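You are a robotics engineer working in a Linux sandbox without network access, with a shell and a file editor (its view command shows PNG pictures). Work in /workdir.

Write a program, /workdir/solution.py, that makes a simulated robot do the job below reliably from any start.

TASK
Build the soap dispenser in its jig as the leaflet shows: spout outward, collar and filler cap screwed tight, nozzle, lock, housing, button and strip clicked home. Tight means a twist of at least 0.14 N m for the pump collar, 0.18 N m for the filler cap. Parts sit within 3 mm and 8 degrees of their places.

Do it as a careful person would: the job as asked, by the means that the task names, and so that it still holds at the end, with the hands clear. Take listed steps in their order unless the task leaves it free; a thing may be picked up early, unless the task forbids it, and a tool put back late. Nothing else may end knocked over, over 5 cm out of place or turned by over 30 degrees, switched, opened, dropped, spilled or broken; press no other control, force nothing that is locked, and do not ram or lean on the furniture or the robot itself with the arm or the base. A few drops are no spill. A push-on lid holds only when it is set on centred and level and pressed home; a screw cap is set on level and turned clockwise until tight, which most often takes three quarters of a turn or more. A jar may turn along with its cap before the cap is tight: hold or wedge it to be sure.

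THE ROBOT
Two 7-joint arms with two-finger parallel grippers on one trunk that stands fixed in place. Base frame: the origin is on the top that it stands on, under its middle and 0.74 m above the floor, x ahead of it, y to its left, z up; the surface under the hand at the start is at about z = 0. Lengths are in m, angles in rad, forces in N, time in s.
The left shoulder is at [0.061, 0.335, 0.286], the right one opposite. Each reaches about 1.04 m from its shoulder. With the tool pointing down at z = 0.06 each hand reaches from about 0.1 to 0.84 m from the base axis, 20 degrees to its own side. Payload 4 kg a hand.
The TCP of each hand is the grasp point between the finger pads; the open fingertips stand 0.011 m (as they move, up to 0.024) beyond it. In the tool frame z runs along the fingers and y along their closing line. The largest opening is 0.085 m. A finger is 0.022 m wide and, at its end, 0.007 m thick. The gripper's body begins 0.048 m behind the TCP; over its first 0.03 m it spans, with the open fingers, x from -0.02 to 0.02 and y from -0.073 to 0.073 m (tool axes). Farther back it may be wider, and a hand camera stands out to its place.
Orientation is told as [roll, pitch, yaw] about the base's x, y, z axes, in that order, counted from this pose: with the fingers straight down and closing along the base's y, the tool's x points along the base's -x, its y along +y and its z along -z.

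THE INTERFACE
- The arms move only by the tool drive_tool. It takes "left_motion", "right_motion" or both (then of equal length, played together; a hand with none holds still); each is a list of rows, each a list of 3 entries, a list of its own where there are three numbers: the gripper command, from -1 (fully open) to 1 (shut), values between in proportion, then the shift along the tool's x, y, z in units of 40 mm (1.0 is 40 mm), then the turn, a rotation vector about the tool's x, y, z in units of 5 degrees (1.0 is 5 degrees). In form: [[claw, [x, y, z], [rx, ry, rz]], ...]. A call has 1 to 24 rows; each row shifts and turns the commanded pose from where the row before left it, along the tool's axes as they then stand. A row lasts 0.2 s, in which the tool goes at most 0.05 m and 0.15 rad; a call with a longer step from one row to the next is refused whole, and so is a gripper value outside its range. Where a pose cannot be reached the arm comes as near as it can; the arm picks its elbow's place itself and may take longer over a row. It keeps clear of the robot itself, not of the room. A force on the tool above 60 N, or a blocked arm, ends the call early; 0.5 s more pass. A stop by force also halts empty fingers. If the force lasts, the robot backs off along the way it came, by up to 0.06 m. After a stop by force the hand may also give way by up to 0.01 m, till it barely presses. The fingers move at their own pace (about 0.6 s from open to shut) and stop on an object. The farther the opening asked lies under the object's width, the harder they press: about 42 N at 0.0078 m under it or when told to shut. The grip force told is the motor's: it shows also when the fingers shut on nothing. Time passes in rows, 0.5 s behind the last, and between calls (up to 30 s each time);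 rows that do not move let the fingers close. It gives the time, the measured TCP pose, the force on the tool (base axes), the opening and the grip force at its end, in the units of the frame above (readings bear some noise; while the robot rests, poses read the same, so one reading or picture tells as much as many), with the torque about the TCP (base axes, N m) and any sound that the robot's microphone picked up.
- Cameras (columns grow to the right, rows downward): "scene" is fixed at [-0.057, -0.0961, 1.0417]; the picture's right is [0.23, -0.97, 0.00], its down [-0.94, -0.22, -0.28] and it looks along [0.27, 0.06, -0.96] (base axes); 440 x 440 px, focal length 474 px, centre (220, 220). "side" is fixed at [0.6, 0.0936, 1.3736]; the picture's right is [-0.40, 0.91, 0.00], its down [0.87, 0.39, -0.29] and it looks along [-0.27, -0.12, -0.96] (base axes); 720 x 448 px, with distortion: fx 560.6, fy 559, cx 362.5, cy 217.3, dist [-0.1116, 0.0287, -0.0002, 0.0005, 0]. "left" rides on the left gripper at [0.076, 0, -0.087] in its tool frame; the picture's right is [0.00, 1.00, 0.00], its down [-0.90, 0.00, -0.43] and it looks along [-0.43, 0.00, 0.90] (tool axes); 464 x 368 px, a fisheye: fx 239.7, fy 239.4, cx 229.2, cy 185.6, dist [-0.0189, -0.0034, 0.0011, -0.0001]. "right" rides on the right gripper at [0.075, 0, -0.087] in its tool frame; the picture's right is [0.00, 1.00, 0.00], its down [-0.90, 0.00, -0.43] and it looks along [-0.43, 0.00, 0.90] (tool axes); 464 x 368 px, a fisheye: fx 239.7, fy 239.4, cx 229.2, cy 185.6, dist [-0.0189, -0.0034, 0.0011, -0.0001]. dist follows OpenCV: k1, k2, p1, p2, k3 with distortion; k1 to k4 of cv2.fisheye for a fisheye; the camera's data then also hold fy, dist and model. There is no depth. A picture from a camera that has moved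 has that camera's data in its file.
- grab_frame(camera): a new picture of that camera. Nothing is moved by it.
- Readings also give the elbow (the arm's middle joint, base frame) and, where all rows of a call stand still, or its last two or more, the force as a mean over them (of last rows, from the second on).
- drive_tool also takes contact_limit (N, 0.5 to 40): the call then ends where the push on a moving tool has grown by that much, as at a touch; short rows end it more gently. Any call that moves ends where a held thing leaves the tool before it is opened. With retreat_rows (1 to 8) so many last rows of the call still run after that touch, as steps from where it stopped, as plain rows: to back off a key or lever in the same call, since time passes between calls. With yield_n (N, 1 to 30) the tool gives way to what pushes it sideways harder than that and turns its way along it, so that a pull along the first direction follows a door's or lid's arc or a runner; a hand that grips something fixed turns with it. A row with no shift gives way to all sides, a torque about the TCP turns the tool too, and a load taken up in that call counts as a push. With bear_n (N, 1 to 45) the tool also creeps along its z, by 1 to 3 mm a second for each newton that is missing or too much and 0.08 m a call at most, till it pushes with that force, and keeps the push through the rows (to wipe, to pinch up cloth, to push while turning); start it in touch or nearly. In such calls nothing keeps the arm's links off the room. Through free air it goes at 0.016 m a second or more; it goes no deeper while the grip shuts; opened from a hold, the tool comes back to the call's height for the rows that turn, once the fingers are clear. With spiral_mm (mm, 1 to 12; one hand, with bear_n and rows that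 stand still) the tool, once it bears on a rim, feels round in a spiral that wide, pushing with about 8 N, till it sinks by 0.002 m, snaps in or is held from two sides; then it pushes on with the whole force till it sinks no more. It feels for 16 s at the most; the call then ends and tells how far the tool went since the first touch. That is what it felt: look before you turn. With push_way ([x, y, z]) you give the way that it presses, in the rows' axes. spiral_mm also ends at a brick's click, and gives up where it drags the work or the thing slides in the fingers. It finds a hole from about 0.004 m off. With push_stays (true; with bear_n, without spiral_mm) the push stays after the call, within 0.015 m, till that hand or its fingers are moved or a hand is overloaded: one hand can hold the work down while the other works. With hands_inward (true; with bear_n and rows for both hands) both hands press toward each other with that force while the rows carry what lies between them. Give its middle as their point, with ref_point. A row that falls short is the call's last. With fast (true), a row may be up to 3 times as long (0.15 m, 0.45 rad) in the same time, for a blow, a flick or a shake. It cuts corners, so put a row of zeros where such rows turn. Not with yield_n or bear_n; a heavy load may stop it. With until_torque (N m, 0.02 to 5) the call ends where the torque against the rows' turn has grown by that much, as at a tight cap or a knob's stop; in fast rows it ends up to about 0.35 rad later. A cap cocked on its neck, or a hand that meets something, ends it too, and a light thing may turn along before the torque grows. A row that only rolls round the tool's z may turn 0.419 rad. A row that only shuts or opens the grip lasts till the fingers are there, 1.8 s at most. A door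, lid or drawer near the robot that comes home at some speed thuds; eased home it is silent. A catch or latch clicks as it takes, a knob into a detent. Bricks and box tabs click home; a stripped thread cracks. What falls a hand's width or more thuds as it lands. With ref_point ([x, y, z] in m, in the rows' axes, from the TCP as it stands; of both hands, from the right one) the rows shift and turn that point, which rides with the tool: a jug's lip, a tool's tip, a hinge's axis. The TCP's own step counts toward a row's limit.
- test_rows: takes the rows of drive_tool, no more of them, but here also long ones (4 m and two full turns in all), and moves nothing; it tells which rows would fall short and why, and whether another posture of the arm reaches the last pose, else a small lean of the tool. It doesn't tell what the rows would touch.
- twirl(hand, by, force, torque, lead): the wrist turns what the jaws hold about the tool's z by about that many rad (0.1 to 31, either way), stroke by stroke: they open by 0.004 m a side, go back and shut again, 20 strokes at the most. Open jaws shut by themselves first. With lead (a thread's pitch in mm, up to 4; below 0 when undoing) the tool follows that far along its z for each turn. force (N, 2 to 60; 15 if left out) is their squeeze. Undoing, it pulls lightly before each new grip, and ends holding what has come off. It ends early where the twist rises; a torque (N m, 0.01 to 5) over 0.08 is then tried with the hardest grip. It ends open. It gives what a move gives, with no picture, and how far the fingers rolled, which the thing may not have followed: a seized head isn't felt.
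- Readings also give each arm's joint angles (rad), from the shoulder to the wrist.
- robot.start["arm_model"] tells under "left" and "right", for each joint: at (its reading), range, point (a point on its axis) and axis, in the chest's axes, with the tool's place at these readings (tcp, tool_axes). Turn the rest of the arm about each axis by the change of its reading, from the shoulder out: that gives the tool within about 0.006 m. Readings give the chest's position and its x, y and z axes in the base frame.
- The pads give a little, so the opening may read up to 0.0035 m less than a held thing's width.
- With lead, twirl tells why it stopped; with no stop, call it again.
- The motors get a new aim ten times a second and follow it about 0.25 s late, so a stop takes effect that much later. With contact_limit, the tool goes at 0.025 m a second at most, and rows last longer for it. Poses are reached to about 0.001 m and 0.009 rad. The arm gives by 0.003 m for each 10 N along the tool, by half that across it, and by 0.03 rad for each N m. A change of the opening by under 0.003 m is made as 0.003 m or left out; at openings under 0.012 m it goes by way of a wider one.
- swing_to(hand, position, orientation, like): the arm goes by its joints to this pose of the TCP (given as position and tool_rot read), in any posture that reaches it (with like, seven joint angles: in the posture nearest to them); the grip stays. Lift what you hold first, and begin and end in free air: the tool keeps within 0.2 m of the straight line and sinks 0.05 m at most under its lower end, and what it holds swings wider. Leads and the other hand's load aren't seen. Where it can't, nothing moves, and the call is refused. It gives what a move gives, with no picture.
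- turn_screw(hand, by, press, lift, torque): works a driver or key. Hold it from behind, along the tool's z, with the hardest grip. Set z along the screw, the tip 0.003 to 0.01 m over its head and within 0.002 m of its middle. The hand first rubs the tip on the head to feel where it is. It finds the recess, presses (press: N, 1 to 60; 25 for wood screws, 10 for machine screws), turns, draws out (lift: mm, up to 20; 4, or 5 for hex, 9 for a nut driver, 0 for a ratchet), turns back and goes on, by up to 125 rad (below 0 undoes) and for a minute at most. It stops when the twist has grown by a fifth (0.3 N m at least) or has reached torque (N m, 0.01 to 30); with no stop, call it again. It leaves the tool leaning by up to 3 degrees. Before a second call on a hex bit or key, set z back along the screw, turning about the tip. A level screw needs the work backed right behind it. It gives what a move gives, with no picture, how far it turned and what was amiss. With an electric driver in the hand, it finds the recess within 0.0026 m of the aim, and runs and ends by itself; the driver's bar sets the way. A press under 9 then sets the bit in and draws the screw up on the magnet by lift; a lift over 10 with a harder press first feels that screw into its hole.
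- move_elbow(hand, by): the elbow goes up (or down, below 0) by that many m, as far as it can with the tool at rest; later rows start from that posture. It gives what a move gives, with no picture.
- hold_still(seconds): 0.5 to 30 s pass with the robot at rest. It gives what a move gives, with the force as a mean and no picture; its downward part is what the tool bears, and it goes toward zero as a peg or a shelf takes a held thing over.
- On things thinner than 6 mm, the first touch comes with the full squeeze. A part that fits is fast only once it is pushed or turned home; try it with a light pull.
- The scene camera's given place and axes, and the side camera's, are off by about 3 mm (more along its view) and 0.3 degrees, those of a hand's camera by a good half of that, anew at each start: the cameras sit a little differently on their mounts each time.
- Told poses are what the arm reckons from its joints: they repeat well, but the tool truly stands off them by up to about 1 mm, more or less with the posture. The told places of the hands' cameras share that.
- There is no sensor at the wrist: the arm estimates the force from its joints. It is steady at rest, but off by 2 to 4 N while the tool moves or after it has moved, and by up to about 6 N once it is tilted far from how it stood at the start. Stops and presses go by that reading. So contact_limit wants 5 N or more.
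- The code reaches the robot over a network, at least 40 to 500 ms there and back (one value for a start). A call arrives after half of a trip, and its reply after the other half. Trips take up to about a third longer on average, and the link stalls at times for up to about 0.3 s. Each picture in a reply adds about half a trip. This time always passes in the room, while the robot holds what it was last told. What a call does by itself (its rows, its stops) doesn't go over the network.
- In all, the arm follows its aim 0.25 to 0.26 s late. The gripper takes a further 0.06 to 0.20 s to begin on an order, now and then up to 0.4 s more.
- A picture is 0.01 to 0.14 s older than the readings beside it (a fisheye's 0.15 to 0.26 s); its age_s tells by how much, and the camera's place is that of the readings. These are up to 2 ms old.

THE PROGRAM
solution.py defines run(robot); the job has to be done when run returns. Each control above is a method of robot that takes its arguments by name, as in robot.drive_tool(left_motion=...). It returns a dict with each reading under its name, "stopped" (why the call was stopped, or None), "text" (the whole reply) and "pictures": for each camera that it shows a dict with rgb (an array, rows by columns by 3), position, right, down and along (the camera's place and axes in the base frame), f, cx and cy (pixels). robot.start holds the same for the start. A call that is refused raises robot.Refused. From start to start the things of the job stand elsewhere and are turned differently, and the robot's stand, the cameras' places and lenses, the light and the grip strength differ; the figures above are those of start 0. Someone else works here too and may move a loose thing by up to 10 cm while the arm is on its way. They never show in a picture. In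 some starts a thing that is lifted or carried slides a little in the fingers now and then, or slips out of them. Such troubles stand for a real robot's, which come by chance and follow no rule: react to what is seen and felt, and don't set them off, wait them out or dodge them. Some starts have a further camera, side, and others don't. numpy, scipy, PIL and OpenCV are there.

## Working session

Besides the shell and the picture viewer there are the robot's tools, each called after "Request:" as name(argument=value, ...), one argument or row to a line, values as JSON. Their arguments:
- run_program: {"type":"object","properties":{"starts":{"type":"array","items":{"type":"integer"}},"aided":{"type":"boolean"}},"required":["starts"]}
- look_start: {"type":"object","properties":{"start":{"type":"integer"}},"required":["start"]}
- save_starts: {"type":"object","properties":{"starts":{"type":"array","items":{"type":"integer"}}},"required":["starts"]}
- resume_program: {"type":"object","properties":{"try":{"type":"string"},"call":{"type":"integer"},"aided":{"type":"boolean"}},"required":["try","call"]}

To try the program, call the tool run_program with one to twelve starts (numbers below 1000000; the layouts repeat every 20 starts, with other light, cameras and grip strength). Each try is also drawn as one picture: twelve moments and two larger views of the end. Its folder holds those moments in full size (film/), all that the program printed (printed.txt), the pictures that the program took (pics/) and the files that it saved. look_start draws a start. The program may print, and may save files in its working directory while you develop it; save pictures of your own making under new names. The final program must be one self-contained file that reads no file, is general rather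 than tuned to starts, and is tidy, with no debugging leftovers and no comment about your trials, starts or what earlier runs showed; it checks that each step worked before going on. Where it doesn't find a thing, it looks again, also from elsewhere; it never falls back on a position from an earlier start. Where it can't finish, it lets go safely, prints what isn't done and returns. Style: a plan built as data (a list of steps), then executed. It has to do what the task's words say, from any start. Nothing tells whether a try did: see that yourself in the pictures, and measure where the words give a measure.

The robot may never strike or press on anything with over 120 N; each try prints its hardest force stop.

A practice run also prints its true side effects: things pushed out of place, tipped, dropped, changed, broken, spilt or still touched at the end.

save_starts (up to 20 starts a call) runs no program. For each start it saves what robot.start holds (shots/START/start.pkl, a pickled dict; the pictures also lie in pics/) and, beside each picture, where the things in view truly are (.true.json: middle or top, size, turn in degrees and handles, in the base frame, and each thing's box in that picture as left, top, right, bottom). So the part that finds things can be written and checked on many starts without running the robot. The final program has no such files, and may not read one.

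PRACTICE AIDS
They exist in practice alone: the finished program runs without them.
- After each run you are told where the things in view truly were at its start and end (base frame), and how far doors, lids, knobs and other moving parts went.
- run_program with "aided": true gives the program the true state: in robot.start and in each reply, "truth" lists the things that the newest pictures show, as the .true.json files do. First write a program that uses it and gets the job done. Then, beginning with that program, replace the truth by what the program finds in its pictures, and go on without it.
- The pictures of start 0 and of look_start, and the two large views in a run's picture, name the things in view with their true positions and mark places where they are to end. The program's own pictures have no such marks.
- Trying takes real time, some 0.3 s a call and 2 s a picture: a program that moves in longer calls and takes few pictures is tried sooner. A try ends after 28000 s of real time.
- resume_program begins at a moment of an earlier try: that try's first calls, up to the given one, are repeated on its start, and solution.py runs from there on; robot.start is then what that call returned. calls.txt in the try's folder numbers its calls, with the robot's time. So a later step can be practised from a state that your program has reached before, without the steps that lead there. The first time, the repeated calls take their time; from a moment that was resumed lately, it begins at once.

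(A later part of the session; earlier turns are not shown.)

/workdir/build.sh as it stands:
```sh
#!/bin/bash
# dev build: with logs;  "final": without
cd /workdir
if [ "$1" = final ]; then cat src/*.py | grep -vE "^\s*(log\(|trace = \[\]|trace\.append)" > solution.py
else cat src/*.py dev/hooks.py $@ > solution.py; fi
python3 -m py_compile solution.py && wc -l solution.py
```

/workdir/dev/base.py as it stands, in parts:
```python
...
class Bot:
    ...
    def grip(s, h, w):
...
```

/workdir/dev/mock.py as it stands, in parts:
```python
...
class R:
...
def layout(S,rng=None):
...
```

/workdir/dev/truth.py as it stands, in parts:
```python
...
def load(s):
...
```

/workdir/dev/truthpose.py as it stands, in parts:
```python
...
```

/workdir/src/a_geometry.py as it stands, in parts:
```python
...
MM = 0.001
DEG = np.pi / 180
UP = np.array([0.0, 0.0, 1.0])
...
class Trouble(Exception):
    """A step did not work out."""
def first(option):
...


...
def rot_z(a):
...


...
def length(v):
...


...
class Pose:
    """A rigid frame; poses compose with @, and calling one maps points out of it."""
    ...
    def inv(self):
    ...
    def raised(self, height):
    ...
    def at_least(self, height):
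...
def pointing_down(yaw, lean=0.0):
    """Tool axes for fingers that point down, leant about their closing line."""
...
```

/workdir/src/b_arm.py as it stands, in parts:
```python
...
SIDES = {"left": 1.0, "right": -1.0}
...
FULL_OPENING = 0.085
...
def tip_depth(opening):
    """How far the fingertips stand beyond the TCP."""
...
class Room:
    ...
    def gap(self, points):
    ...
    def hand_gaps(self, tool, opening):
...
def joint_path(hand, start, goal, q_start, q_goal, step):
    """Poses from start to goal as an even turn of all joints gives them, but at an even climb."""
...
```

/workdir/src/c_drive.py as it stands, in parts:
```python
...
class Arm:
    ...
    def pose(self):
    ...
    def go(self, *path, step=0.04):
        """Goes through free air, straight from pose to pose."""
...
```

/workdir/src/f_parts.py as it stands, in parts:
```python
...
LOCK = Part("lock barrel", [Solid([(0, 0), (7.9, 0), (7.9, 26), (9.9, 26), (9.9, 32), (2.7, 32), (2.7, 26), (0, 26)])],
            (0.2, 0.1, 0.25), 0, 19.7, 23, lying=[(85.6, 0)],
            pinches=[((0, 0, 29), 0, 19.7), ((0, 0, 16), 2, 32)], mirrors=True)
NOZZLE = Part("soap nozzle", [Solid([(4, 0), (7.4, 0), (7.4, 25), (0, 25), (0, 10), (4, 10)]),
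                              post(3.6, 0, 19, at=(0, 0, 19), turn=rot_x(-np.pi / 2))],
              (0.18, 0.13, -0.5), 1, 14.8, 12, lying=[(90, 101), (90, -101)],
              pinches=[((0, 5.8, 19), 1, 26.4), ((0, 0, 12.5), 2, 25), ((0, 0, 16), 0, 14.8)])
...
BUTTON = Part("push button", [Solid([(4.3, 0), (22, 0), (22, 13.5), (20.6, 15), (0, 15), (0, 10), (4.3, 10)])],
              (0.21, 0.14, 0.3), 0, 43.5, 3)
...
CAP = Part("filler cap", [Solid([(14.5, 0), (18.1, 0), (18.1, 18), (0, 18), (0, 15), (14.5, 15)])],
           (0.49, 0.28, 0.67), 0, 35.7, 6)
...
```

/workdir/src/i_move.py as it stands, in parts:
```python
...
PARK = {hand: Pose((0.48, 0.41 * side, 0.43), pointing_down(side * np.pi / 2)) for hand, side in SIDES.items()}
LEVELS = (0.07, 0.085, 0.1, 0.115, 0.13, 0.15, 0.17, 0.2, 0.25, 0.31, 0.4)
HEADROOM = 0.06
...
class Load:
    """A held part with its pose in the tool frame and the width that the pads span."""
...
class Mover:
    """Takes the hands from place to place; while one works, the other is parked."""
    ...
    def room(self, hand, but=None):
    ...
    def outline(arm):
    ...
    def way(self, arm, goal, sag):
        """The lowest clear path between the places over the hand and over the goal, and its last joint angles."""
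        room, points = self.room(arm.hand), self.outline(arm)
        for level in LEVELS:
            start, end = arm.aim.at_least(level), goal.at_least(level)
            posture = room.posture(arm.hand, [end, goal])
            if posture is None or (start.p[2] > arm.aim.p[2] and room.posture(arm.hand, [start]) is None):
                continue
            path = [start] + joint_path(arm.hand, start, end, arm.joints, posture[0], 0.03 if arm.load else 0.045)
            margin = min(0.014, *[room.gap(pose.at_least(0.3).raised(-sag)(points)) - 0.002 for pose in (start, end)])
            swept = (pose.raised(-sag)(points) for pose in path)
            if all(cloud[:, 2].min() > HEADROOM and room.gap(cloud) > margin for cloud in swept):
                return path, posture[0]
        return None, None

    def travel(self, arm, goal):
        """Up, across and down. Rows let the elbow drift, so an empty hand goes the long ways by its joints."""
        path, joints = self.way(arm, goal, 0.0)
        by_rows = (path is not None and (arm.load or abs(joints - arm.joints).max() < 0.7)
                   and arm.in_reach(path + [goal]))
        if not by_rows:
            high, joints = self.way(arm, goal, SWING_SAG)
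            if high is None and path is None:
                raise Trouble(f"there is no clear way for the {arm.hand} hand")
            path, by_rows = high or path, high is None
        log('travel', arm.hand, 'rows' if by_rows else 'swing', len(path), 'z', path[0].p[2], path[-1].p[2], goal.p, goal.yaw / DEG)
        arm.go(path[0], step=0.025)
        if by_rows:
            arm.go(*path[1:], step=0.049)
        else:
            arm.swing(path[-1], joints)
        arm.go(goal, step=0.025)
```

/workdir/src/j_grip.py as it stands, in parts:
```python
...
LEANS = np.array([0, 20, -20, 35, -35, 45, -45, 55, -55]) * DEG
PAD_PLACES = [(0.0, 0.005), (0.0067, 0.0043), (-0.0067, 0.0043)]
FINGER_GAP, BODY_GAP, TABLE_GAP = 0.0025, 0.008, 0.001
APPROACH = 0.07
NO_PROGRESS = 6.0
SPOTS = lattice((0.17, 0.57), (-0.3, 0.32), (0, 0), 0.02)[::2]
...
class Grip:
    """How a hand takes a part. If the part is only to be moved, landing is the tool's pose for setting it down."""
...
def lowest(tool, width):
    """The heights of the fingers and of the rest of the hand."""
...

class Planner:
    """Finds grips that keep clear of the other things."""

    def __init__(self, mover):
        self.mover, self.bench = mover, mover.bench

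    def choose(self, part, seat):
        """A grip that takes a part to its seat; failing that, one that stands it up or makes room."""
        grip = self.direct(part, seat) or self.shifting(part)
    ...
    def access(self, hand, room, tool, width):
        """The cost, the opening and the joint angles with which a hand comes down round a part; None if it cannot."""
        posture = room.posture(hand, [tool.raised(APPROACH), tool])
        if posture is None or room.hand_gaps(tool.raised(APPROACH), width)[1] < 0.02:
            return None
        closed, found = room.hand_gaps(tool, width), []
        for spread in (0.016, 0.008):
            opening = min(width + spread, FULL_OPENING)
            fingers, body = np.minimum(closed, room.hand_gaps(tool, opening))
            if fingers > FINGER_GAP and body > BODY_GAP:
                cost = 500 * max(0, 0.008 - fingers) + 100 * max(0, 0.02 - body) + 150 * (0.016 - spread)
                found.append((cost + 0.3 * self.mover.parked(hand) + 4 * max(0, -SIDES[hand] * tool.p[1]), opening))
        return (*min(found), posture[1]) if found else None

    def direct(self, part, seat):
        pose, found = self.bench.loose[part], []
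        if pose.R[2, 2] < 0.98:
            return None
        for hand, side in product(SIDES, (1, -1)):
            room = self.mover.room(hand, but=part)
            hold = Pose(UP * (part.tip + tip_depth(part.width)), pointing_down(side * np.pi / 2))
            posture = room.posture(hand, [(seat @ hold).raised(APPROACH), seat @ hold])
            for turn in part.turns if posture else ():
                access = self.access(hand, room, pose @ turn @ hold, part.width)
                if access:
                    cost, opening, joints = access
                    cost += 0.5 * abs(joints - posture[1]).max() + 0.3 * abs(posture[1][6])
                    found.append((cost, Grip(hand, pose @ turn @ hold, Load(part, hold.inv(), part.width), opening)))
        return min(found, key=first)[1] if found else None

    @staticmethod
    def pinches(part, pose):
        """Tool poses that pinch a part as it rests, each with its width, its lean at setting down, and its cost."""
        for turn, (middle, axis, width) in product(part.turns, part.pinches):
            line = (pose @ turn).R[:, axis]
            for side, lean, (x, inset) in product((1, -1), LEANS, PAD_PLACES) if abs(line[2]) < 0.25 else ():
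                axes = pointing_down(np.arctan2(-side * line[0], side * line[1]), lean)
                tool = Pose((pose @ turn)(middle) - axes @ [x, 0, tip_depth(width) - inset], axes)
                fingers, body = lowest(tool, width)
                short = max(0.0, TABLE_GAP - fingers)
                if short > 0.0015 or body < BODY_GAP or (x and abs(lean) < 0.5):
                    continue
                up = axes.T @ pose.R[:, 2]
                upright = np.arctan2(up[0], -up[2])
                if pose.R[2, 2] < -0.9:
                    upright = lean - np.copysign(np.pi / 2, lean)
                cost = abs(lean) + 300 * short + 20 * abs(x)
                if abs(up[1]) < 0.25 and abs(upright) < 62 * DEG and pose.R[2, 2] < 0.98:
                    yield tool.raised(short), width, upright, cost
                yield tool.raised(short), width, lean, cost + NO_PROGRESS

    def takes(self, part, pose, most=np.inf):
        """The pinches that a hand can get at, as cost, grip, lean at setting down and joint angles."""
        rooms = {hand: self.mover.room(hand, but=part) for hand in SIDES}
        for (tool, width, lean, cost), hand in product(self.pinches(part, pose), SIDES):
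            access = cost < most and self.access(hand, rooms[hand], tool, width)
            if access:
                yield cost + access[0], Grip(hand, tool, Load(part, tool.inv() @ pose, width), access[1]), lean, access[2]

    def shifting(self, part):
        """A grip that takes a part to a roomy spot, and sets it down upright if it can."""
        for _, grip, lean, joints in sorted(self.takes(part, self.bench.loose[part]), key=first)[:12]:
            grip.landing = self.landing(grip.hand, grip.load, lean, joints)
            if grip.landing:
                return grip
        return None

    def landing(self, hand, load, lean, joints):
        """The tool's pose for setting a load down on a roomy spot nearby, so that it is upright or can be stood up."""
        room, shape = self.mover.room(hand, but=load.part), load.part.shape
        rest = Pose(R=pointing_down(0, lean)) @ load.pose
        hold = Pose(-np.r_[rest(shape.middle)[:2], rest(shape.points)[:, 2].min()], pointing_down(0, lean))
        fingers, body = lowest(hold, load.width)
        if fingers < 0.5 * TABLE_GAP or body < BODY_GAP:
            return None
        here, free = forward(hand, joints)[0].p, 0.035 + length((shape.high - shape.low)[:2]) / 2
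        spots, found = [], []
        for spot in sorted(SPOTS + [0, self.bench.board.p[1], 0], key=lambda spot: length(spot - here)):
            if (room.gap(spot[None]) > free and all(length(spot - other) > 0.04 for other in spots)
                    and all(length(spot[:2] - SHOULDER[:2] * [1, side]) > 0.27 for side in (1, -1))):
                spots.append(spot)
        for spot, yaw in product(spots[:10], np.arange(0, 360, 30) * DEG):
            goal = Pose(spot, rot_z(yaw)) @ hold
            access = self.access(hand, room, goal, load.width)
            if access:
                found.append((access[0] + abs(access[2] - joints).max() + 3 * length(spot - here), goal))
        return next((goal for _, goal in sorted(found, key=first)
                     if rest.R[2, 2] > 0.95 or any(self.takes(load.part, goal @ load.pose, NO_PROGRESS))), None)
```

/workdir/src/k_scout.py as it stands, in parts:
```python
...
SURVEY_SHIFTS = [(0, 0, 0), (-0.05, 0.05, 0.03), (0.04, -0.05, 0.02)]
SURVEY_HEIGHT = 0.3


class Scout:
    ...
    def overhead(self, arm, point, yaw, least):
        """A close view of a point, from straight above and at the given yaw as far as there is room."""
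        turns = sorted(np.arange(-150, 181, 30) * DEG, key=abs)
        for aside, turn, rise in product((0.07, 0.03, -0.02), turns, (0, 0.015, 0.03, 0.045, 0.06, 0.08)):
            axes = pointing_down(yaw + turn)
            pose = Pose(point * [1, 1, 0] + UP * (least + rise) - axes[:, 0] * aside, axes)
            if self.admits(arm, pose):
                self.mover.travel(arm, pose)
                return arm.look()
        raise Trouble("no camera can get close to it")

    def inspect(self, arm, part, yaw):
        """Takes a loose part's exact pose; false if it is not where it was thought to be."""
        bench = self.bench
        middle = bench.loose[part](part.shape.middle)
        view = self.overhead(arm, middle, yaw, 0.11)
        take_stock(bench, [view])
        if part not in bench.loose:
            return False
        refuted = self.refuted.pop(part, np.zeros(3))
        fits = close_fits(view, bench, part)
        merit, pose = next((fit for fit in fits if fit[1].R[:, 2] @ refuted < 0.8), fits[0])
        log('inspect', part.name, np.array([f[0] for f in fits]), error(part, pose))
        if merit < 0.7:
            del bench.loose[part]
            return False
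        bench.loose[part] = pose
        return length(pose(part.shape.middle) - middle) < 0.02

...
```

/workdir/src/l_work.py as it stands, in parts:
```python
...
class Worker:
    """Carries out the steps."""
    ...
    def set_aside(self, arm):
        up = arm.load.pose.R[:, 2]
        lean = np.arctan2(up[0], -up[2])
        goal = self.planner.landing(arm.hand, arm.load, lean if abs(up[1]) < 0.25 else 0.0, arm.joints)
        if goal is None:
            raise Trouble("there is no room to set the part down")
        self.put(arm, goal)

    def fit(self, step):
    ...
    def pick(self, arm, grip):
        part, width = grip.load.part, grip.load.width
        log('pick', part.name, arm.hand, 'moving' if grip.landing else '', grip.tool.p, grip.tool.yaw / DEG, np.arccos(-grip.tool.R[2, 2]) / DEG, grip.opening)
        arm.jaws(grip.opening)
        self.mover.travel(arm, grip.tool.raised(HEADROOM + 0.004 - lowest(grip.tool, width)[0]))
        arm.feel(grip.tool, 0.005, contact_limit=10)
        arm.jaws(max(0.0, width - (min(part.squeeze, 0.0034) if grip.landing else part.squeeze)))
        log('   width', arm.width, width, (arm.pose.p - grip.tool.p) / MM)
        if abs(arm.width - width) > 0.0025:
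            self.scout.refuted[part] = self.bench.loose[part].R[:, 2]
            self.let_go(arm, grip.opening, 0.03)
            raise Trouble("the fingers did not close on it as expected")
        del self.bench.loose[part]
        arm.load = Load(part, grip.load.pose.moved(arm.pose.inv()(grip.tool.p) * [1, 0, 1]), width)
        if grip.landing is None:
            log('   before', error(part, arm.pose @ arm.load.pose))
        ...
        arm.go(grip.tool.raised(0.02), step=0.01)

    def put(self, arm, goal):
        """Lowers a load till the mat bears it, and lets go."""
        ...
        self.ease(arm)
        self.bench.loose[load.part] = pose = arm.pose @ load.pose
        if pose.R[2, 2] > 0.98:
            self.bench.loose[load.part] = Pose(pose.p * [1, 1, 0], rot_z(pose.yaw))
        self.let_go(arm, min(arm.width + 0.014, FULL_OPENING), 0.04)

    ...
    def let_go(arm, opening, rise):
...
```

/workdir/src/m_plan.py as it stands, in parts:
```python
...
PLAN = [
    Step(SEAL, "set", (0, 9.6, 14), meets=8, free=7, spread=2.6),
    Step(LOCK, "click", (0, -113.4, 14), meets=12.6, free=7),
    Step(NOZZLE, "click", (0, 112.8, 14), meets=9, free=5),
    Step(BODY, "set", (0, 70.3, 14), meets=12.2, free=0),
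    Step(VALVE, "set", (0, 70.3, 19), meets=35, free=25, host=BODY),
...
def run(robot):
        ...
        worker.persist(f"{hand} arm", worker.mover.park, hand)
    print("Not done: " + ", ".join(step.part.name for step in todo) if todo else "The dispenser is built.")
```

```bash
cd /workdir && python3 - <<'E'
p='src/i_move.py'; s=open(p).read()
s=s.replace('''        room, points = self.room(arm.hand), self.outline(arm)
        for level in LEVELS:
            start, end = arm.aim.at_least(level), goal.at_least(level)
            posture = room.posture(arm.hand, [end, goal])
            if posture is None or (start.p[2] > arm.aim.p[2] and room.posture(arm.hand, [start]) is None):
                continue
''','''        room, points, start, end = self.room(arm.hand), self.outline(arm), arm.aim, goal
        for level in LEVELS:
            if room.posture(arm.hand, [start.at_least(level)]):
                start = start.at_least(level)
            if room.posture(arm.hand, [end.at_least(level), goal]):
                end = end.at_least(level)
            posture = room.posture(arm.hand, [end, goal])
            if posture is None:
                break
''')
open(p,'w').write(s)
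p='src/j_grip.py'; s=open(p).read()
s=s.replace("0.035 + length((shape","0.028 + length((shape")
open(p,'w').write(s)
p='src/l_work.py'; s=open(p).read()
s=s.replace("self.let_go(arm, min(arm.width + 0.014, FULL_OPENING), 0.04)","self.let_go(arm, min(arm.width + 0.014, FULL_OPENING), APPROACH)")
s=s.replace("self.let_go(arm, grip.opening, 0.03)","self.let_go(arm, grip.opening, APPROACH)")
open(p,'w').write(s)
E
(timeout 500 python3 -u dev/mock.py 0 1 2 3 4 5 6 7 8 9 > /tmp/m1.txt 2>&1 &  timeout 500 python3 -u dev/mock.py 10 11 12 13 14 15 16 17 18 19 > /tmp/m2.txt 2>&1; wait); cat /tmp/m1.txt /tmp/m2.txt | grep -v "^Not done" | sed 's/The dispenser is built.//' | tr -d '\n' | sed 's/==/\n/g' | cut -c1-230
```

```text
 0    t 731 calls 516 cpu 30 barrel:l L35/51 g18; nozzle:l L35/55 g54; strip:r L35/35 g46
 1    t 669 calls 488 cpu 28 barrel:r L35/51 g34; nozzle:l L35/55 g6
 2    t 780 calls 542 cpu 38 barrel:r L35/51 g21; nozzle:l L35/55 g12; body:l L35/35 g24; collar:l L35/35 g60
 3 lock barrel: the fingers cannot get at it   t 180 calls 104 cpu 22 seal:r L35/35 g31; barrel:r L0/0 g19
 4 soap nozzle: it could not be made ready   t 420 calls 309 cpu 48 barrel:r L35/51 g29; nozzle:l L0/0 g27; body:l L0/0 g54; body:l L0/0 g43; body:l L0/0 g43; body:l L0/0 g43; body:l L0/0 g43; body:l L0/0 g43; body:l L0/0 g43
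 5 lock barrel: there is no clear way for the right handright arm: there is no clear way for the right hand   t 149 calls 81 cpu 12 barrel:r L35/51 g4
 6 lock barrel: it could not be made ready   t 394 calls 278 cpu 32 seal:r L20/20 g35; barrel:l L0/0 g16; nozzle:l L35/55 g22; nozzle:l L0/0 g22; nozzle:l L0/0 g22; nozzle:l L0/0 g22; nozzle:l L0/0 g22; nozzle:l L0/0 g22; nozzle:l
 7    t 669 calls 483 cpu 27 barrel:r L35/51 g29; nozzle:l L35/55 g70
 8 lock barrel: there is no clear way for the left handleft arm: there is no clear way for the left hand   t 156 calls 83 cpu 13 barrel:l L35/51 g39
 9 lock barrel: the fingers cannot get at it   t 183 calls 107 cpu 14 barrel:r L0/0 g12; strip:l L0/0 g34
 10 soap nozzle: the fingers cannot get at it   t 235 calls 140 cpu 17 barrel:l L35/51 g39; nozzle:l L35/35 g104
 11 soap nozzle: it could not be made ready   t 445 calls 312 cpu 68 barrel:l L35/51 g14; nozzle:l L35/35 g43; button:l L35/35 g38; button:l L0/0 g24; button:l L0/0 g24; button:l L0/0 g24; button:l L0/0 g24; button:l L0/0 g24; but
 12    t 802 calls 564 cpu 45 barrel:r L35/51 g90; nozzle:l L55/35 g7; button:l L35/35 g74; tank:l L0/0 g77; cap:l L35/35 g35
 13 lock barrel: the fingers cannot get at it   t 112 calls 54 cpu 9 
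 14 soap nozzle: it could not be made ready   t 420 calls 309 cpu 45 barrel:l L35/51 g30; nozzle:l L0/0 g59; housing:l L0/0 g57; housing:l L0/0 g56; housing:l L0/0 g56; housing:l L0/0 g56; housing:l L0/0 g56; housing:l L0/0 g56; h
 15 soap nozzle: the fingers cannot get at it   t 229 calls 137 cpu 13 barrel:r L35/51 g40; nozzle:l L0/0 g23
 16 lock barrel: the fingers cannot get at it   t 146 calls 80 cpu 9 barrel:r L0/0 g20
 17    t 681 calls 488 cpu 26 barrel:r L35/51 g35; nozzle:l L35/55 g79
 18    t 698 calls 489 cpu 24 barrel:r L35/51 g18; nozzle:l L35/55 g35
 19    t 732 calls 516 cpu 33 barrel:r L35/51 g17; nozzle:l L35/55 g68; tank:r L0/0 g53
```

```bash
cd /workdir && python3 - <<'E'
p='src/l_work.py'; s=open(p).read()
s=s.replace('''        self.bench.loose[load.part] = pose = arm.pose @ load.pose
        if pose.R[2, 2] > 0.98:
            self.bench.loose[load.part] = Pose(pose.p * [1, 1, 0], rot_z(pose.yaw))
        self.let_go(arm, min(arm.width + 0.014, FULL_OPENING), APPROACH)''','''        pose = goal @ load.pose
        self.bench.loose[load.part] = Pose(pose.p * [1, 1, 0], rot_z(pose.yaw)) if pose.R[2, 2] > 0.95 else pose
        self.let_go(arm, min(arm.width + 0.014, FULL_OPENING), goal.p[2] + APPROACH - arm.aim.p[2])''')
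open(p,'w').write(s)
E
(timeout 500 python3 -u dev/mock.py 3 4 5 6 8 9 > /tmp/m1.txt 2>&1 &  timeout 500 python3 -u dev/mock.py 10 11 13 14 15 16 > /tmp/m2.txt 2>&1; wait); cat /tmp/m1.txt /tmp/m2.txt | grep -v "^Not done" | sed 's/The dispenser is built.//' | tr -d '\n' | sed 's/==/\n/g' | cut -c1-230
```

```text
 3    t 808 calls 565 cpu 54 seal:r L35/35 g31; barrel:r L0/0 g19; barrel:r L35/51 g47; nozzle:l L35/55 g25; button:l L35/35 g29
 4 soap nozzle: it could not be made ready   t 425 calls 308 cpu 34 barrel:r L35/51 g29; nozzle:l L0/0 g27; nozzle:l L0/0 g49; nozzle:l L0/0 g49; nozzle:l L0/0 g49; nozzle:l L0/0 g49; nozzle:l L0/0 g49; nozzle:l L0/0 g49; nozzle:l
 5 lock barrel: there is no clear way for the right handright arm: there is no clear way for the right hand   t 148 calls 81 cpu 11 barrel:r L35/51 g4
 6 lock barrel: there is no clear way for the right hand   t 189 calls 108 cpu 26 seal:r L20/20 g35; barrel:l L0/0 g16
 8 lock barrel: there is no clear way for the left handleft arm: there is no clear way for the left hand   t 156 calls 83 cpu 14 barrel:l L35/51 g39
 9    t 848 calls 593 cpu 63 barrel:r L0/0 g12; barrel:l L35/51 g19; nozzle:l L35/55 g43; spring:l L35/35 g27; collar:l L35/35 g40; button:l L35/35 g157
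 10    t 718 calls 519 cpu 32 barrel:l L35/51 g39; nozzle:l L35/35 g104; nozzle:r L35/55 g76
 11    t 785 calls 547 cpu 39 barrel:l L35/51 g14; nozzle:l L35/35 g43; nozzle:r L35/55 g16; cap:r L20/20 g16
 13 lock barrel: the fingers cannot get at it   t 112 calls 54 cpu 9 
 14 push button: no camera can get close to it   t 528 calls 371 cpu 28 barrel:l L35/51 g30; nozzle:l L0/0 g59; nozzle:l L35/55 g29; collar:l g5
 15    t 770 calls 543 cpu 36 barrel:r L35/51 g40; nozzle:l L0/0 g23; nozzle:l L35/55 g80; cap:r L20/20 g49
 16    t 688 calls 508 cpu 37 barrel:r L0/0 g20; barrel:l L35/51 g32; nozzle:l L35/55 g9
```

```bash
cd /workdir && python3 - <<'E'
p='src/j_grip.py'; s=open(p).read()
s=s.replace("NO_PROGRESS = 6.0","NO_PROGRESS = 20.0")
open(p,'w').write(s)
E
cat > /tmp/d.py <<'E'
import sys
_a=sys.argv; sys.argv=sys.argv[:1]
exec(open('/workdir/dev/mock.py').read())
_t=Mover.travel
def travel(self,arm,goal):
    try: _t(self,arm,goal)
    except Trouble:
        room,points=self.room(arm.hand),self.outline(arm)
        print('from',arm.aim.p,arm.aim.yaw/DEG,np.arccos(-arm.aim.R[2,2])/DEG,arm.joints,'to',goal.p,goal.yaw/DEG,np.arccos(-goal.R[2,2])/DEG)
        for level in (0.11,0.15,0.2,0.3):
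            s,e=arm.aim.at_least(level),goal.at_least(level); po=room.posture(arm.hand,[e,goal]); print(level,room.posture(arm.hand,[s]) is not None,po and po[0])
            if po:
                path=[s]+joint_path(arm.hand,s,e,arm.joints,po[0],0.045); print('  z',[int(P(points)[:,2].min()/MM) for P in path[::2]],'gap',[int(room.gap(P(points))/MM) for P in path[::2]])
        sys.exit()
Mover.travel=travel
S=int(_a[1]); OUT=[]; run(R(S))
E
for s in 5 8 6; do python3 /tmp/d.py $s 2>&1 | cut -c1-220; done
```

```text
from [0.36016759 0.14703023 0.10630297] -59.99999999999999 51.00000000000001 [1.31408187 1.3164657  0.         0.54628175 0.62257792 1.92602945 0.80178436] to [ 0.48 -0.41  0.43] -90.0 0.0
0.11 True [-0.18822151  0.28160639  0.          1.13120723 -0.          1.72877904  1.75901783]
  z [86, 117, 149, 181, 214, 248, 282, 317, 352, 388] gap [55, 21, 3, -1, -1, 2, -5, 8, 35, 68]
0.15 True [-0.18822151  0.28160639  0.          1.13120723 -0.          1.72877904  1.75901783]
  z [126, 155, 184, 213, 244, 275, 307, 340, 373, 406] gap [48, 15, 11, 4, -1, -1, -3, 18, 48, 89]
0.2 False [-0.18822151  0.28160639  0.          1.13120723 -0.          1.72877904  1.75901783]
  z [176, 199, 223, 247, 272, 297, 324, 351, 378, 406] gap [34, 15, 11, 23, 8, -1, -3, 18, 48, 89]
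0.3 False [-0.18822151  0.28160639  0.          1.13120723 -0.          1.72877904  1.75901783]
  z [276, 289, 302, 316, 331, 346, 363, 380, 397] gap [7, 9, 21, 46, 14, -4, 1, 30, 66]
from [ 0.46016759 -0.22296977  0.10630297] -59.99999999999999 50.99999999999999 [ 0.91987753  0.76720975 -0.          1.80366421  0.65983564 -0.3036673   2.81790266] to [0.48 0.41 0.43] 90.0 0.0
0.11 True [-0.18822151  0.28160639  0.          1.13120723 -0.          1.72877904  1.75901783]
  z [86, 106, 129, 153, 176, 198, 220, 242, 264, 287, 310, 333, 357, 382, 406] gap [55, 31, -1, -1, -1, -1, -7, -10, -2, 7, 19, 40, 67, 100, 123]
0.15 True [-0.18822151  0.28160639  0.          1.13120723 -0.          1.72877904  1.75901783]
  z [126, 143, 164, 184, 204, 223, 242, 262, 281, 301, 321, 342, 363, 385, 406] gap [77, 52, 15, -1, -1, -1, -7, -10, -2, 7, 19, 40, 67, 100, 123]
0.2 True [-0.18822151  0.28160639  0.          1.13120723 -0.          1.72877904  1.75901783]
  z [176, 190, 207, 223, 240, 255, 271, 287, 303, 319, 336, 353, 370, 388, 406] gap [104, 78, 39, 9, -1, -1, -7, -10, -2, 7, 19, 40, 67, 100, 123]
0.3 True [-0.18822151  0.28160639  0.          1.13120723 -0.          1.72877904  1.75901783]
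  z [276, 283, 292, 302, 311, 320, 328, 337, 345, 355, 364, 374, 385, 395, 406] gap [94, 100, 87, 50, 18, 0, -7, -10, -2, 7, 19, 40, 67, 100, 123]
from [ 0.48 -0.41  0.43] -90.0 0.0 [-0.18822151  0.28160639  0.          1.13120723 -0.          1.72877904  1.75901783] to [0.295      0.26062178 0.11      ] 120.00000000000001 0.0
0.11 True [ 1.19211389  0.94744156  0.          0.9871466  -0.          1.20700449 -2.23931144]
  z [406, 377, 347, 318, 289, 260, 231, 202, 173, 144, 115, 86] gap [89, 53, 21, -5, -16, -13, 1, 30, 43, 69, 53, 71]
0.15 True [ 1.19211389  0.91121431  0.          0.93035689 -0.          1.30002146 -2.23931144]
  z [406, 380, 355, 329, 304, 278, 253, 227, 202, 177, 151, 126] gap [89, 55, 24, -1, -12, -8, 6, 33, 62, 87, 55, 75]
0.2 True [ 1.19211389  0.87967896  0.          0.83302738 -0.          1.42888632 -2.23931144]
  z [406, 385, 364, 343, 322, 301, 280, 259, 238, 217, 197, 176] gap [89, 56, 27, 2, -7, -4, 10, 37, 75, 88, 57, 65]
0.3 True [ 1.19211389  0.88826724  0.          0.49603127 -0.          1.75729414 -2.23931144]
  z [406, 393, 381, 368, 356, 344, 331, 319, 307, 294, 282] gap [89, 56, 26, 2, -5, 0, 20, 50, 95, 56, 32]
```

```bash
cd /workdir && python3 - <<'E'
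p='src/i_move.py'; s=open(p).read()
s=s.replace('''    def travel(self, arm, goal):
        """Up, across''','''    def travel(self, arm, goal):
        if not self.proceed(arm, goal) and not (self.proceed(arm, HUB[arm.hand]) and self.proceed(arm, goal)):
            raise Trouble(f"there is no clear way for the {arm.hand} hand")

    def proceed(self, arm, goal):
        """Up, across''')
s=s.replace('''                raise Trouble(f"there is no clear way for the {arm.hand} hand")
            path, by_rows''','''                return False
            path, by_rows''')
s=s.replace('''        arm.go(goal, step=0.025)
''','''        arm.go(goal, step=0.025)
        return True
''')
s=s.replace("LEVELS =","HUB = {hand: Pose((0.27, 0.12 * side, 0.33), pointing_down(side * np.pi / 2)) for hand, side in SIDES.items()}\nLEVELS =",1)
open(p,'w').write(s)
E
(timeout 500 python3 -u dev/mock.py 4 5 > /tmp/m1.txt 2>&1 &  timeout 500 python3 -u dev/mock.py 6 8 > /tmp/m2.txt 2>&1; wait); cat /tmp/m1.txt /tmp/m2.txt | grep -v "^Not done" | sed 's/The dispenser is built.//' | tr -d '\n' | sed 's/==/\n/g' | cut -c1-230
cat > /tmp/d.py <<'E'
import sys
_a=sys.argv; sys.argv=sys.argv[:1]
exec(open('/workdir/dev/mock.py').read())
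for S,part in ((13,LOCK),(14,BUTTON)):
    w=Worker(R(S)); b=w.bench; b.board,b.leaflet,b.loose=layout(S); b.plate=b.board; pl=w.planner
    P=b.loose[part]; print(S,part.name,P(part.shape.middle)*1000,'axis',np.arctan2(P.R[1,2],P.R[0,2])/DEG,'jig',b.board.p)
    if part is BUTTON: g=pl.choose(part,b.plate); print(g.hand,g.tool.p,g.tool.yaw/DEG,g.landing,np.arccos(-g.tool.R[2,2])/DEG); continue
    for tool,width,lean,cost in pl.pinches(part,P):
        if abs(lean)>0.4: continue
        for h in SIDES:
            room=w.mover.room(h,part); po=room.posture(h,[tool.raised(APPROACH),tool])
            if po: print('  ',h,width,'yaw %.0f lean %.0f->%.0f'%(tool.yaw/DEG,np.arccos(-tool.R[2,2])/DEG,lean/DEG),'c%.2f'%cost,np.array(room.hand_gaps(tool,width+0.008))*1000)
E
python3 /tmp/d.py 2>&1 | cut -c1-150 | sort -u | head -30
```

```text
 4 soap nozzle: it could not be made ready   t 425 calls 308 cpu 36 barrel:r L35/51 g29; nozzle:l L0/0 g27; nozzle:l L0/0 g49; nozzle:l L0/0 g49; nozzle:l L0/0 g49; nozzle:l L0/0 g49; nozzle:l L0/0 g49; nozzle:l L0/0 g49; nozzle:l
 5    t 968 calls 653 cpu 56 barrel:r L35/51 g4; nozzle:l L35/35 g26; nozzle:r L35/55 g28; housing:l L35/35 g29; button:l L35/35 g83; tank:r L35/35 g67; sieve:r L35/35 g51; cap:l L20/20 g22
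 6 filler cap: no camera can get close to it   t 830 calls 574 cpu 69 seal:r L20/20 g35; barrel:l L0/0 g16; barrel:r L35/51 g29; nozzle:l L35/55 g39; spring:l L35/35 g33; housing:r L20/20 g53
 8 pump body: no camera can get close to it   t 293 calls 175 cpu 17 barrel:l L35/51 g39; nozzle:l L35/55 g38
   left 0.0197 yaw -100 lean 0->0 c20.00 [-4.4735856 12.1264144]
   left 0.0197 yaw -100 lean 20->-20 c20.35 [-4.19865999  3.59145274]
   left 0.0197 yaw -100 lean 20->20 c20.35 [-4.19865999  7.73439422]
   left 0.0197 yaw 80 lean 0->0 c20.00 [-4.4735856 12.1264144]
   left 0.0197 yaw 80 lean 20->-20 c20.35 [-4.19865999  7.73439422]
   left 0.0197 yaw 80 lean 20->20 c20.35 [-4.19865999  3.59145274]
   left 0.032 yaw -10 lean 0->0 c20.00 [-4.52138608 15.82727719]
   left 0.032 yaw -10 lean 20->-20 c20.43 [-0.65977402 29.69317642]
   left 0.032 yaw -10 lean 20->20 c20.43 [-3.08302866  3.36811713]
   left 0.032 yaw 170 lean 0->0 c20.00 [-4.52138608 15.82727719]
   left 0.032 yaw 170 lean 20->-20 c20.43 [-3.08302866  3.36811713]
   left 0.032 yaw 170 lean 20->20 c20.43 [-0.65977402 29.69317642]
   right 0.0197 yaw -100 lean 0->0 c20.00 [-4.4735856 12.1264144]
   right 0.0197 yaw -100 lean 20->-20 c20.35 [-4.19865999  3.59145274]
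   right 0.0197 yaw -100 lean 20->20 c20.35 [-4.19865999  7.73439422]
   right 0.0197 yaw 80 lean 0->0 c20.00 [-4.4735856 12.1264144]
   right 0.0197 yaw 80 lean 20->-20 c20.35 [-4.19865999  7.73439422]
   right 0.0197 yaw 80 lean 20->20 c20.35 [-4.19865999  3.59145274]
   right 0.032 yaw -10 lean 0->0 c20.00 [-4.52138608 15.82727719]
   right 0.032 yaw -10 lean 20->-20 c20.43 [-0.65977402 29.69317642]
   right 0.032 yaw -10 lean 20->20 c20.43 [-3.08302866  3.36811713]
   right 0.032 yaw 170 lean 0->0 c20.00 [-4.52138608 15.82727719]
   right 0.032 yaw 170 lean 20->-20 c20.43 [-3.08302866  3.36811713]
   right 0.032 yaw 170 lean 20->20 c20.43 [-0.65977402 29.69317642]
13 lock barrel [349.          19.           9.17831936] axis -100.0 jig [0.416 0.08  0.   ]
14 push button [146.  319.    7.5] axis 0.0 jig [0.416 0.08  0.   ]
left [0.15007397 0.31664789 0.02539941] 150.0 <__main__.Pose object at 0x7f785e19a990> 35.0
```

```bash
cd /workdir && python3 - <<'E'
p='src/j_grip.py'; s=open(p).read()
s=s.replace("if short > 0.0015 or body < BODY_GAP or (x and abs(lean) < 0.5):","if short > 0.0015 or body < BODY_GAP:")
s=s.replace("+ 20 * abs(x)","+ 40 * abs(x)")
open(p,'w').write(s)
p='src/k_scout.py'; s=open(p).read()
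s=s.replace('''        for aside, turn, rise in product((0.07, 0.03, -0.02), turns, (0, 0.015, 0.03, 0.045, 0.06, 0.08)):
            axes = pointing_down(yaw + turn)
            pose = Pose(point * [1, 1, 0] + UP * (least + rise) - axes[:, 0] * aside, axes)
''','''        for (aside, lean), turn, rise in product(VANTAGES, turns, (0, 0.015, 0.03, 0.045, 0.06, 0.08)):
            pose = Pose(point * [1, 1, 0], rot_z(yaw + turn)) @ Pose((aside, 0, least + rise), pointing_down(0, lean))
''')
s=s.replace("SURVEY_HEIGHT = 0.3\n","SURVEY_HEIGHT = 0.3\nVANTAGES = [(0.07, 0.0), (0.03, 0.0), (0.04, 25 * DEG), (-0.02, 0.0), (0.08, 30 * DEG)]\n")
open(p,'w').write(s)
E
cat > /tmp/d.py <<'E'
import sys
_a=sys.argv; sys.argv=sys.argv[:1]
exec(open('/workdir/dev/mock.py').read())
_l=Planner.landing
def landing(self,hand,load,lean,joints):
    g=_l(self,hand,load,lean,joints)
    if load.part is NOZZLE: print(hand,load.width,'lean',lean/DEG,load.pose.p*1000,g and (g.p,g.yaw/DEG))
    return g
Planner.landing=landing
S=4; OUT=[]; PLAN=PLAN[2:3]; run(R(S))
E
python3 /tmp/d.py | head -12 | cut -c1-200
```

```text
left 0.0264 lean 0.0 [-19.          -5.8         18.84605662] (array([0.53562917, 0.35675   , 0.02624606]), np.float64(150.0))
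left 0.0264 lean 0.0 [-19.          -5.8         18.84605662] (array([0.53562917, 0.35675   , 0.02624606]), np.float64(150.0))
left 0.0264 lean -55.0 [ 8.86388884  5.8        30.44400891] None
left 0.025 lean 0.0 [  0.        -12.5        18.9319914] (array([0.5329    , 0.36502295, 0.02633199]), np.float64(-120.00000000000001))
left 0.0264 lean -55.0 [ 8.86388884  5.8        30.44400891] None
left 0.025 lean 0.0 [  0.        -12.5        18.9319914] (array([0.5329    , 0.36502295, 0.02633199]), np.float64(-120.00000000000001))
left 0.0264 lean -55.0 [ 8.86388884  5.8        30.44400891] None
left 0.025 lean 0.0 [  0.        -12.5        18.9319914] (array([0.5329    , 0.36502295, 0.02633199]), np.float64(-120.00000000000001))
left 0.0264 lean -55.0 [ 8.86388884  5.8        30.44400891] None
left 0.025 lean 0.0 [  0.        -12.5        18.9319914] (array([0.5329    , 0.36502295, 0.02633199]), np.float64(-120.00000000000001))
left 0.0264 lean -55.0 [ 8.86388884  5.8        30.44400891] None
left 0.025 lean 0.0 [  0.        -12.5        18.9319914] (array([0.5329    , 0.36502295, 0.02633199]), np.float64(-120.00000000000001))
```

```bash
cd /workdir && python3 - <<'E'
p='src/j_grip.py'; s=open(p).read()
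a=s.index('    @staticmethod\n    def pinches'); b=s.index('        here, free = ')
s=s[:a]+'''    def takes(self, part, pose, most=np.inf):
        """The pinches that a hand can get at, as cost, grip, pose for setting down and joint angles."""
        rooms = {hand: self.mover.room(hand, but=part) for hand in SIDES}
        for (cost, tool, load, hold), hand in product(pinches(part, pose), SIDES):
            access = hold and cost < most and self.access(hand, rooms[hand], tool, load.width)
            if access:
                yield cost + access[0], Grip(hand, tool, load, access[1]), hold, access[2]

    def shifting(self, part):
        """A grip that takes a part to a roomy spot, and sets it down upright if it can."""
        for _, grip, hold, joints in sorted(self.takes(part, self.bench.loose[part]), key=first)[:12]:
            grip.landing = self.landing(grip.hand, grip.load, hold, joints)
            if grip.landing:
                return grip
        return None

    def landing(self, hand, load, hold, joints):
        """The tool's pose for setting a load down on a roomy spot nearby, so that it is upright or can be stood up."""
        room, shape = self.mover.room(hand, but=load.part), load.part.shape
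'''+s[b:]
s=s.replace("if rest.R[2, 2] > 0.95 or any(self.takes(load.part, goal @ load.pose, NO_PROGRESS))), None)","if is_upright(goal @ load.pose) or any(self.takes(load.part, goal @ load.pose, NO_PROGRESS))), None)")
s=s.replace("if pose.R[2, 2] < 0.98:","if not is_upright(pose):")
s=s.replace('''class Planner:''','''def is_upright(pose):
    return pose.R[2, 2] > 0.95


def upright_lean(load):
    """The tool's lean at which a load stands upright; None if it is held by its ends."""
    up = load.pose.R[:, 2]
    return np.arctan2(up[0], -up[2]) if abs(up[1]) < 0.25 else None


def setting_down(load, lean):
    """The tool's pose, at a lean, when its load rests on the origin; None if the hand would touch first."""
    rest, shape = Pose(R=pointing_down(0, lean)) @ load.pose, load.part.shape
    hold = Pose(-np.r_[rest(shape.middle)[:2], rest(shape.points)[:, 2].min()], pointing_down(0, lean))
    fingers, body = lowest(hold, load.width)
    return hold if fingers > 0.5 * TABLE_GAP and body > BODY_GAP else None


def pinches(part, pose):
    """The ways to pinch a part as it rests, as cost, tool pose, load and pose for setting down."""
    for turn, (middle, axis, width) in product(part.turns, part.pinches):
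        line = (pose @ turn).R[:, axis]
        for side, lean, (x, inset) in product((1, -1), LEANS, PAD_PLACES) if abs(line[2]) < 0.25 else ():
            axes = pointing_down(np.arctan2(-side * line[0], side * line[1]), lean)
            tool = Pose((pose @ turn)(middle) - axes @ [x, 0, tip_depth(width) - inset], axes)
            fingers, body = lowest(tool, width)
            short = max(0.0, TABLE_GAP - fingers)
            if short > 0.0015 or body < BODY_GAP:
                continue
            tool, cost = tool.raised(short), abs(lean) + 300 * short + 40 * abs(x)
            load = Load(part, tool.inv() @ pose, width)
            righting = lean - np.copysign(np.pi / 2, lean) if pose.R[2, 2] < -0.9 else upright_lean(load)
            if righting is not None and not is_upright(pose):
                yield cost, tool, load, setting_down(load, righting)
            yield cost + NO_PROGRESS, tool, load, setting_down(load, lean)


class Planner:''')
open(p,'w').write(s)
p='src/l_work.py'; s=open(p).read()
s=s.replace('''        up = arm.load.pose.R[:, 2]
        lean = np.arctan2(up[0], -up[2])
        goal = self.planner.landing(arm.hand, arm.load, lean if abs(up[1]) < 0.25 else 0.0, arm.joints)
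        if goal is None:
            raise Trouble("there is no room to set the part down")
        self.put(arm, goal)
''','''        for lean in (upright_lean(arm.load) or 0.0, *LEANS):
            hold = setting_down(arm.load, lean)
            goal = hold and self.planner.landing(arm.hand, arm.load, hold, arm.joints)
            if goal:
                return self.put(arm, goal)
        raise Trouble("there is no room to set the part down")
''')
s=s.replace("if pose.R[2, 2] > 0.95 else pose","if is_upright(pose) else pose")
open(p,'w').write(s)
E
(timeout 560 python3 -u dev/mock.py 4 13 14 > /tmp/m1.txt 2>&1 &  timeout 560 python3 -u dev/mock.py 6 8 > /tmp/m2.txt 2>&1; wait); cat /tmp/m1.txt /tmp/m2.txt | grep -v "^Not done" | sed 's/The dispenser is built.//' | tr -d '\n' | sed 's/==/\n/g' | cut -c1-230
```

```text
 4    t 773 calls 562 cpu 57 barrel:r L20/66 g27; nozzle:l L0/0 g27; nozzle:l L35/55 g19; piston:l L20/20 g64; button:l L35/35 g31
 13 lock barrel: the fingers cannot get at it   t 112 calls 54 cpu 8 
 14    t 762 calls 541 cpu 36 barrel:l L20/66 g28; nozzle:l L0/0 g59; nozzle:l L35/55 g29; collar:l g5; button:l L35/35 g13
 6 filler cap: there is no clear way for the right hand   t 837 calls 576 cpu 77 seal:r L20/20 g35; barrel:l L0/0 g16; barrel:r L20/66 g34; nozzle:l L35/55 g39; spring:l L35/35 g33; housing:r L20/20 g53
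 8    t 798 calls 565 cpu 51 barrel:r L20/66 g41; nozzle:l L35/55 g38; body:l L55/55 g10; housing:r L20/20 g32; sieve:r L35/35 g28
```

```bash
cd /workdir && python3 - <<'E'
p='src/j_grip.py'; s=open(p).read()
s=s.replace("yield cost, tool, load, setting_down(load, righting)","yield cost + 5 * max(0, abs(righting) - 1), tool, load, setting_down(load, righting)")
open(p,'w').write(s)
E
cat > /tmp/d.py <<'E'
import sys
_a=sys.argv; sys.argv=sys.argv[:1]
exec(open('/workdir/dev/mock.py').read())
for S,part in ((13,LOCK),):
    w=Worker(R(S)); b=w.bench; b.board,b.leaflet,b.loose=layout(S); b.plate=b.board; pl=w.planner
    P=b.loose[part]; out=[]
    for cost,tool,load,hold in pinches(part,P):
        room=w.mover.room('left',part); po=room.posture('left',[tool.raised(APPROACH),tool])
        out.append((np.minimum(room.hand_gaps(tool,load.width+0.008),room.hand_gaps(tool,load.width))*1000,load.width,tool.yaw/DEG,np.arccos(-tool.R[2,2])/DEG,po is not None,hold is not None))
    for o in sorted(out,key=lambda o:-o[0][0])[:8]: print(o)
S=6; w=Worker(R(S)); b=w.bench; b.board,b.leaflet,b.loose=layout(S); b.plate=b.board; print(b.loose[CAP].p)
_t=Mover.travel
def travel(self,arm,goal):
    try: _t(self,arm,goal)
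    except Trouble:
        room,points=self.room(arm.hand),self.outline(arm)
        print('from',arm.aim.p,arm.aim.yaw/DEG,np.arccos(-arm.aim.R[2,2])/DEG,arm.joints,'to',goal.p,goal.yaw/DEG,np.arccos(-goal.R[2,2])/DEG)
        for level in (0.11,0.15,0.2,0.3):
            s,e=arm.aim.at_least(level),goal.at_least(level); po=room.posture(arm.hand,[e,goal]); print(level,room.posture(arm.hand,[s]) is not None,po and po[0])
            if po:
                path=[s]+joint_path(arm.hand,s,e,arm.joints,po[0],0.045); print('  z',[int(P(points)[:,2].min()/MM) for P in path[::2]],'gap',[int(room.gap(P(points))/MM) for P in path[::2]])
        sys.exit()
Mover.travel=travel; OUT=[]; PLAN=PLAN[-1:]; run(R(S))
E
python3 /tmp/d.py 2>&1 | cut -c1-220
```

```text
(array([2.20025938, 9.74764357]), 0.032, np.float64(170.0), np.float64(54.99999999999999), False, True)
(array([2.20025938, 9.74764357]), 0.032, np.float64(170.0), np.float64(54.99999999999999), False, True)
(array([2.20025938, 9.74764357]), 0.032, np.float64(170.0), np.float64(54.99999999999999), False, True)
(array([2.20025938, 9.74764357]), 0.032, np.float64(170.0), np.float64(54.99999999999999), False, True)
(array([2.20025938, 9.74764357]), 0.032, np.float64(170.0), np.float64(54.99999999999999), False, True)
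(array([2.20025938, 9.74764357]), 0.032, np.float64(170.0), np.float64(54.99999999999999), False, True)
(array([2.20025938, 9.74764357]), 0.032, np.float64(170.0), np.float64(54.99999999999999), False, True)
(array([2.20025938, 9.74764357]), 0.032, np.float64(170.0), np.float64(54.99999999999999), False, True)
Traceback (most recent call last):
  File "/tmp/d.py", line 11, in <module>
    S=6; w=Worker(R(S)); b=w.bench; b.board,b.leaflet,b.loose=layout(S); b.plate=b.board; print(b.loose[CAP].p)
                                                              ~~~~~~^^^
  File "<string>", line 31, in layout
TypeError: 'Load' object is not callable
```

```bash
cd /workdir && python3 - <<'E'
p='src/j_grip.py'; s=open(p).read()
s=s.replace("FINGER_GAP, BODY_GAP, TABLE_GAP = 0.0025, 0.008, 0.001","FINGER_GAP, BODY_GAP, TABLE_GAP = 0.0008, 0.008, 0.001")
s=s.replace("NO_PROGRESS = 20.0","EASY, NO_PROGRESS = 4.0, 8.0")
s=s.replace("cost = 500 * max(0, 0.008 - fingers) + 100 * max(0, 0.02 - body) + 150 * (0.016 - spread)","cost = (np.interp(fingers, (0, 0.003, 0.008), (12, 2.5, 0)) + np.interp(body, (0, 0.02), (2, 0))\n                        + 150 * (0.016 - spread))")
s=s.replace('''                if access:
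                    cost, opening, joints = access''','''                if access and access[0] < NO_PROGRESS:
                    cost, opening, joints = access''')
s=s.replace("access = hold and cost < most and self.access(hand, rooms[hand], tool, load.width)\n            if access:","access = hold and cost < most and self.access(hand, rooms[hand], tool, load.width)\n            if access and cost + access[0] < most:")
s=s.replace("goal @ load.pose, NO_PROGRESS))","goal @ load.pose, EASY))")
open(p,'w').write(s)
E
sed -i 's/for cost,tool,load,hold in/for cost,tool,ld,hold in/; s/load\.width/ld.width/g; s/\[:8\]/[:0]/' /tmp/d.py; python3 /tmp/d.py 2>&1 | cut -c1-220; timeout 300 python3 -u dev/mock.py 13
```

```text
[ 0.112 -0.251  0.   ]
The dispenser is built.
== 13 The dispenser is built.
   t 760 calls 540 cpu 36 barrel:r L0/0 g2; barrel:r L35/51 g19; nozzle:l L35/55 g17; button:l L35/35 g20
```

```bash
cd /workdir && ./build.sh; sed -i 's/PLAN=PLAN\[-1:\]; //' /tmp/d.py; (python3 /tmp/d.py > /tmp/d.txt 2>&1 &)
```

```text
1697 solution.py
```

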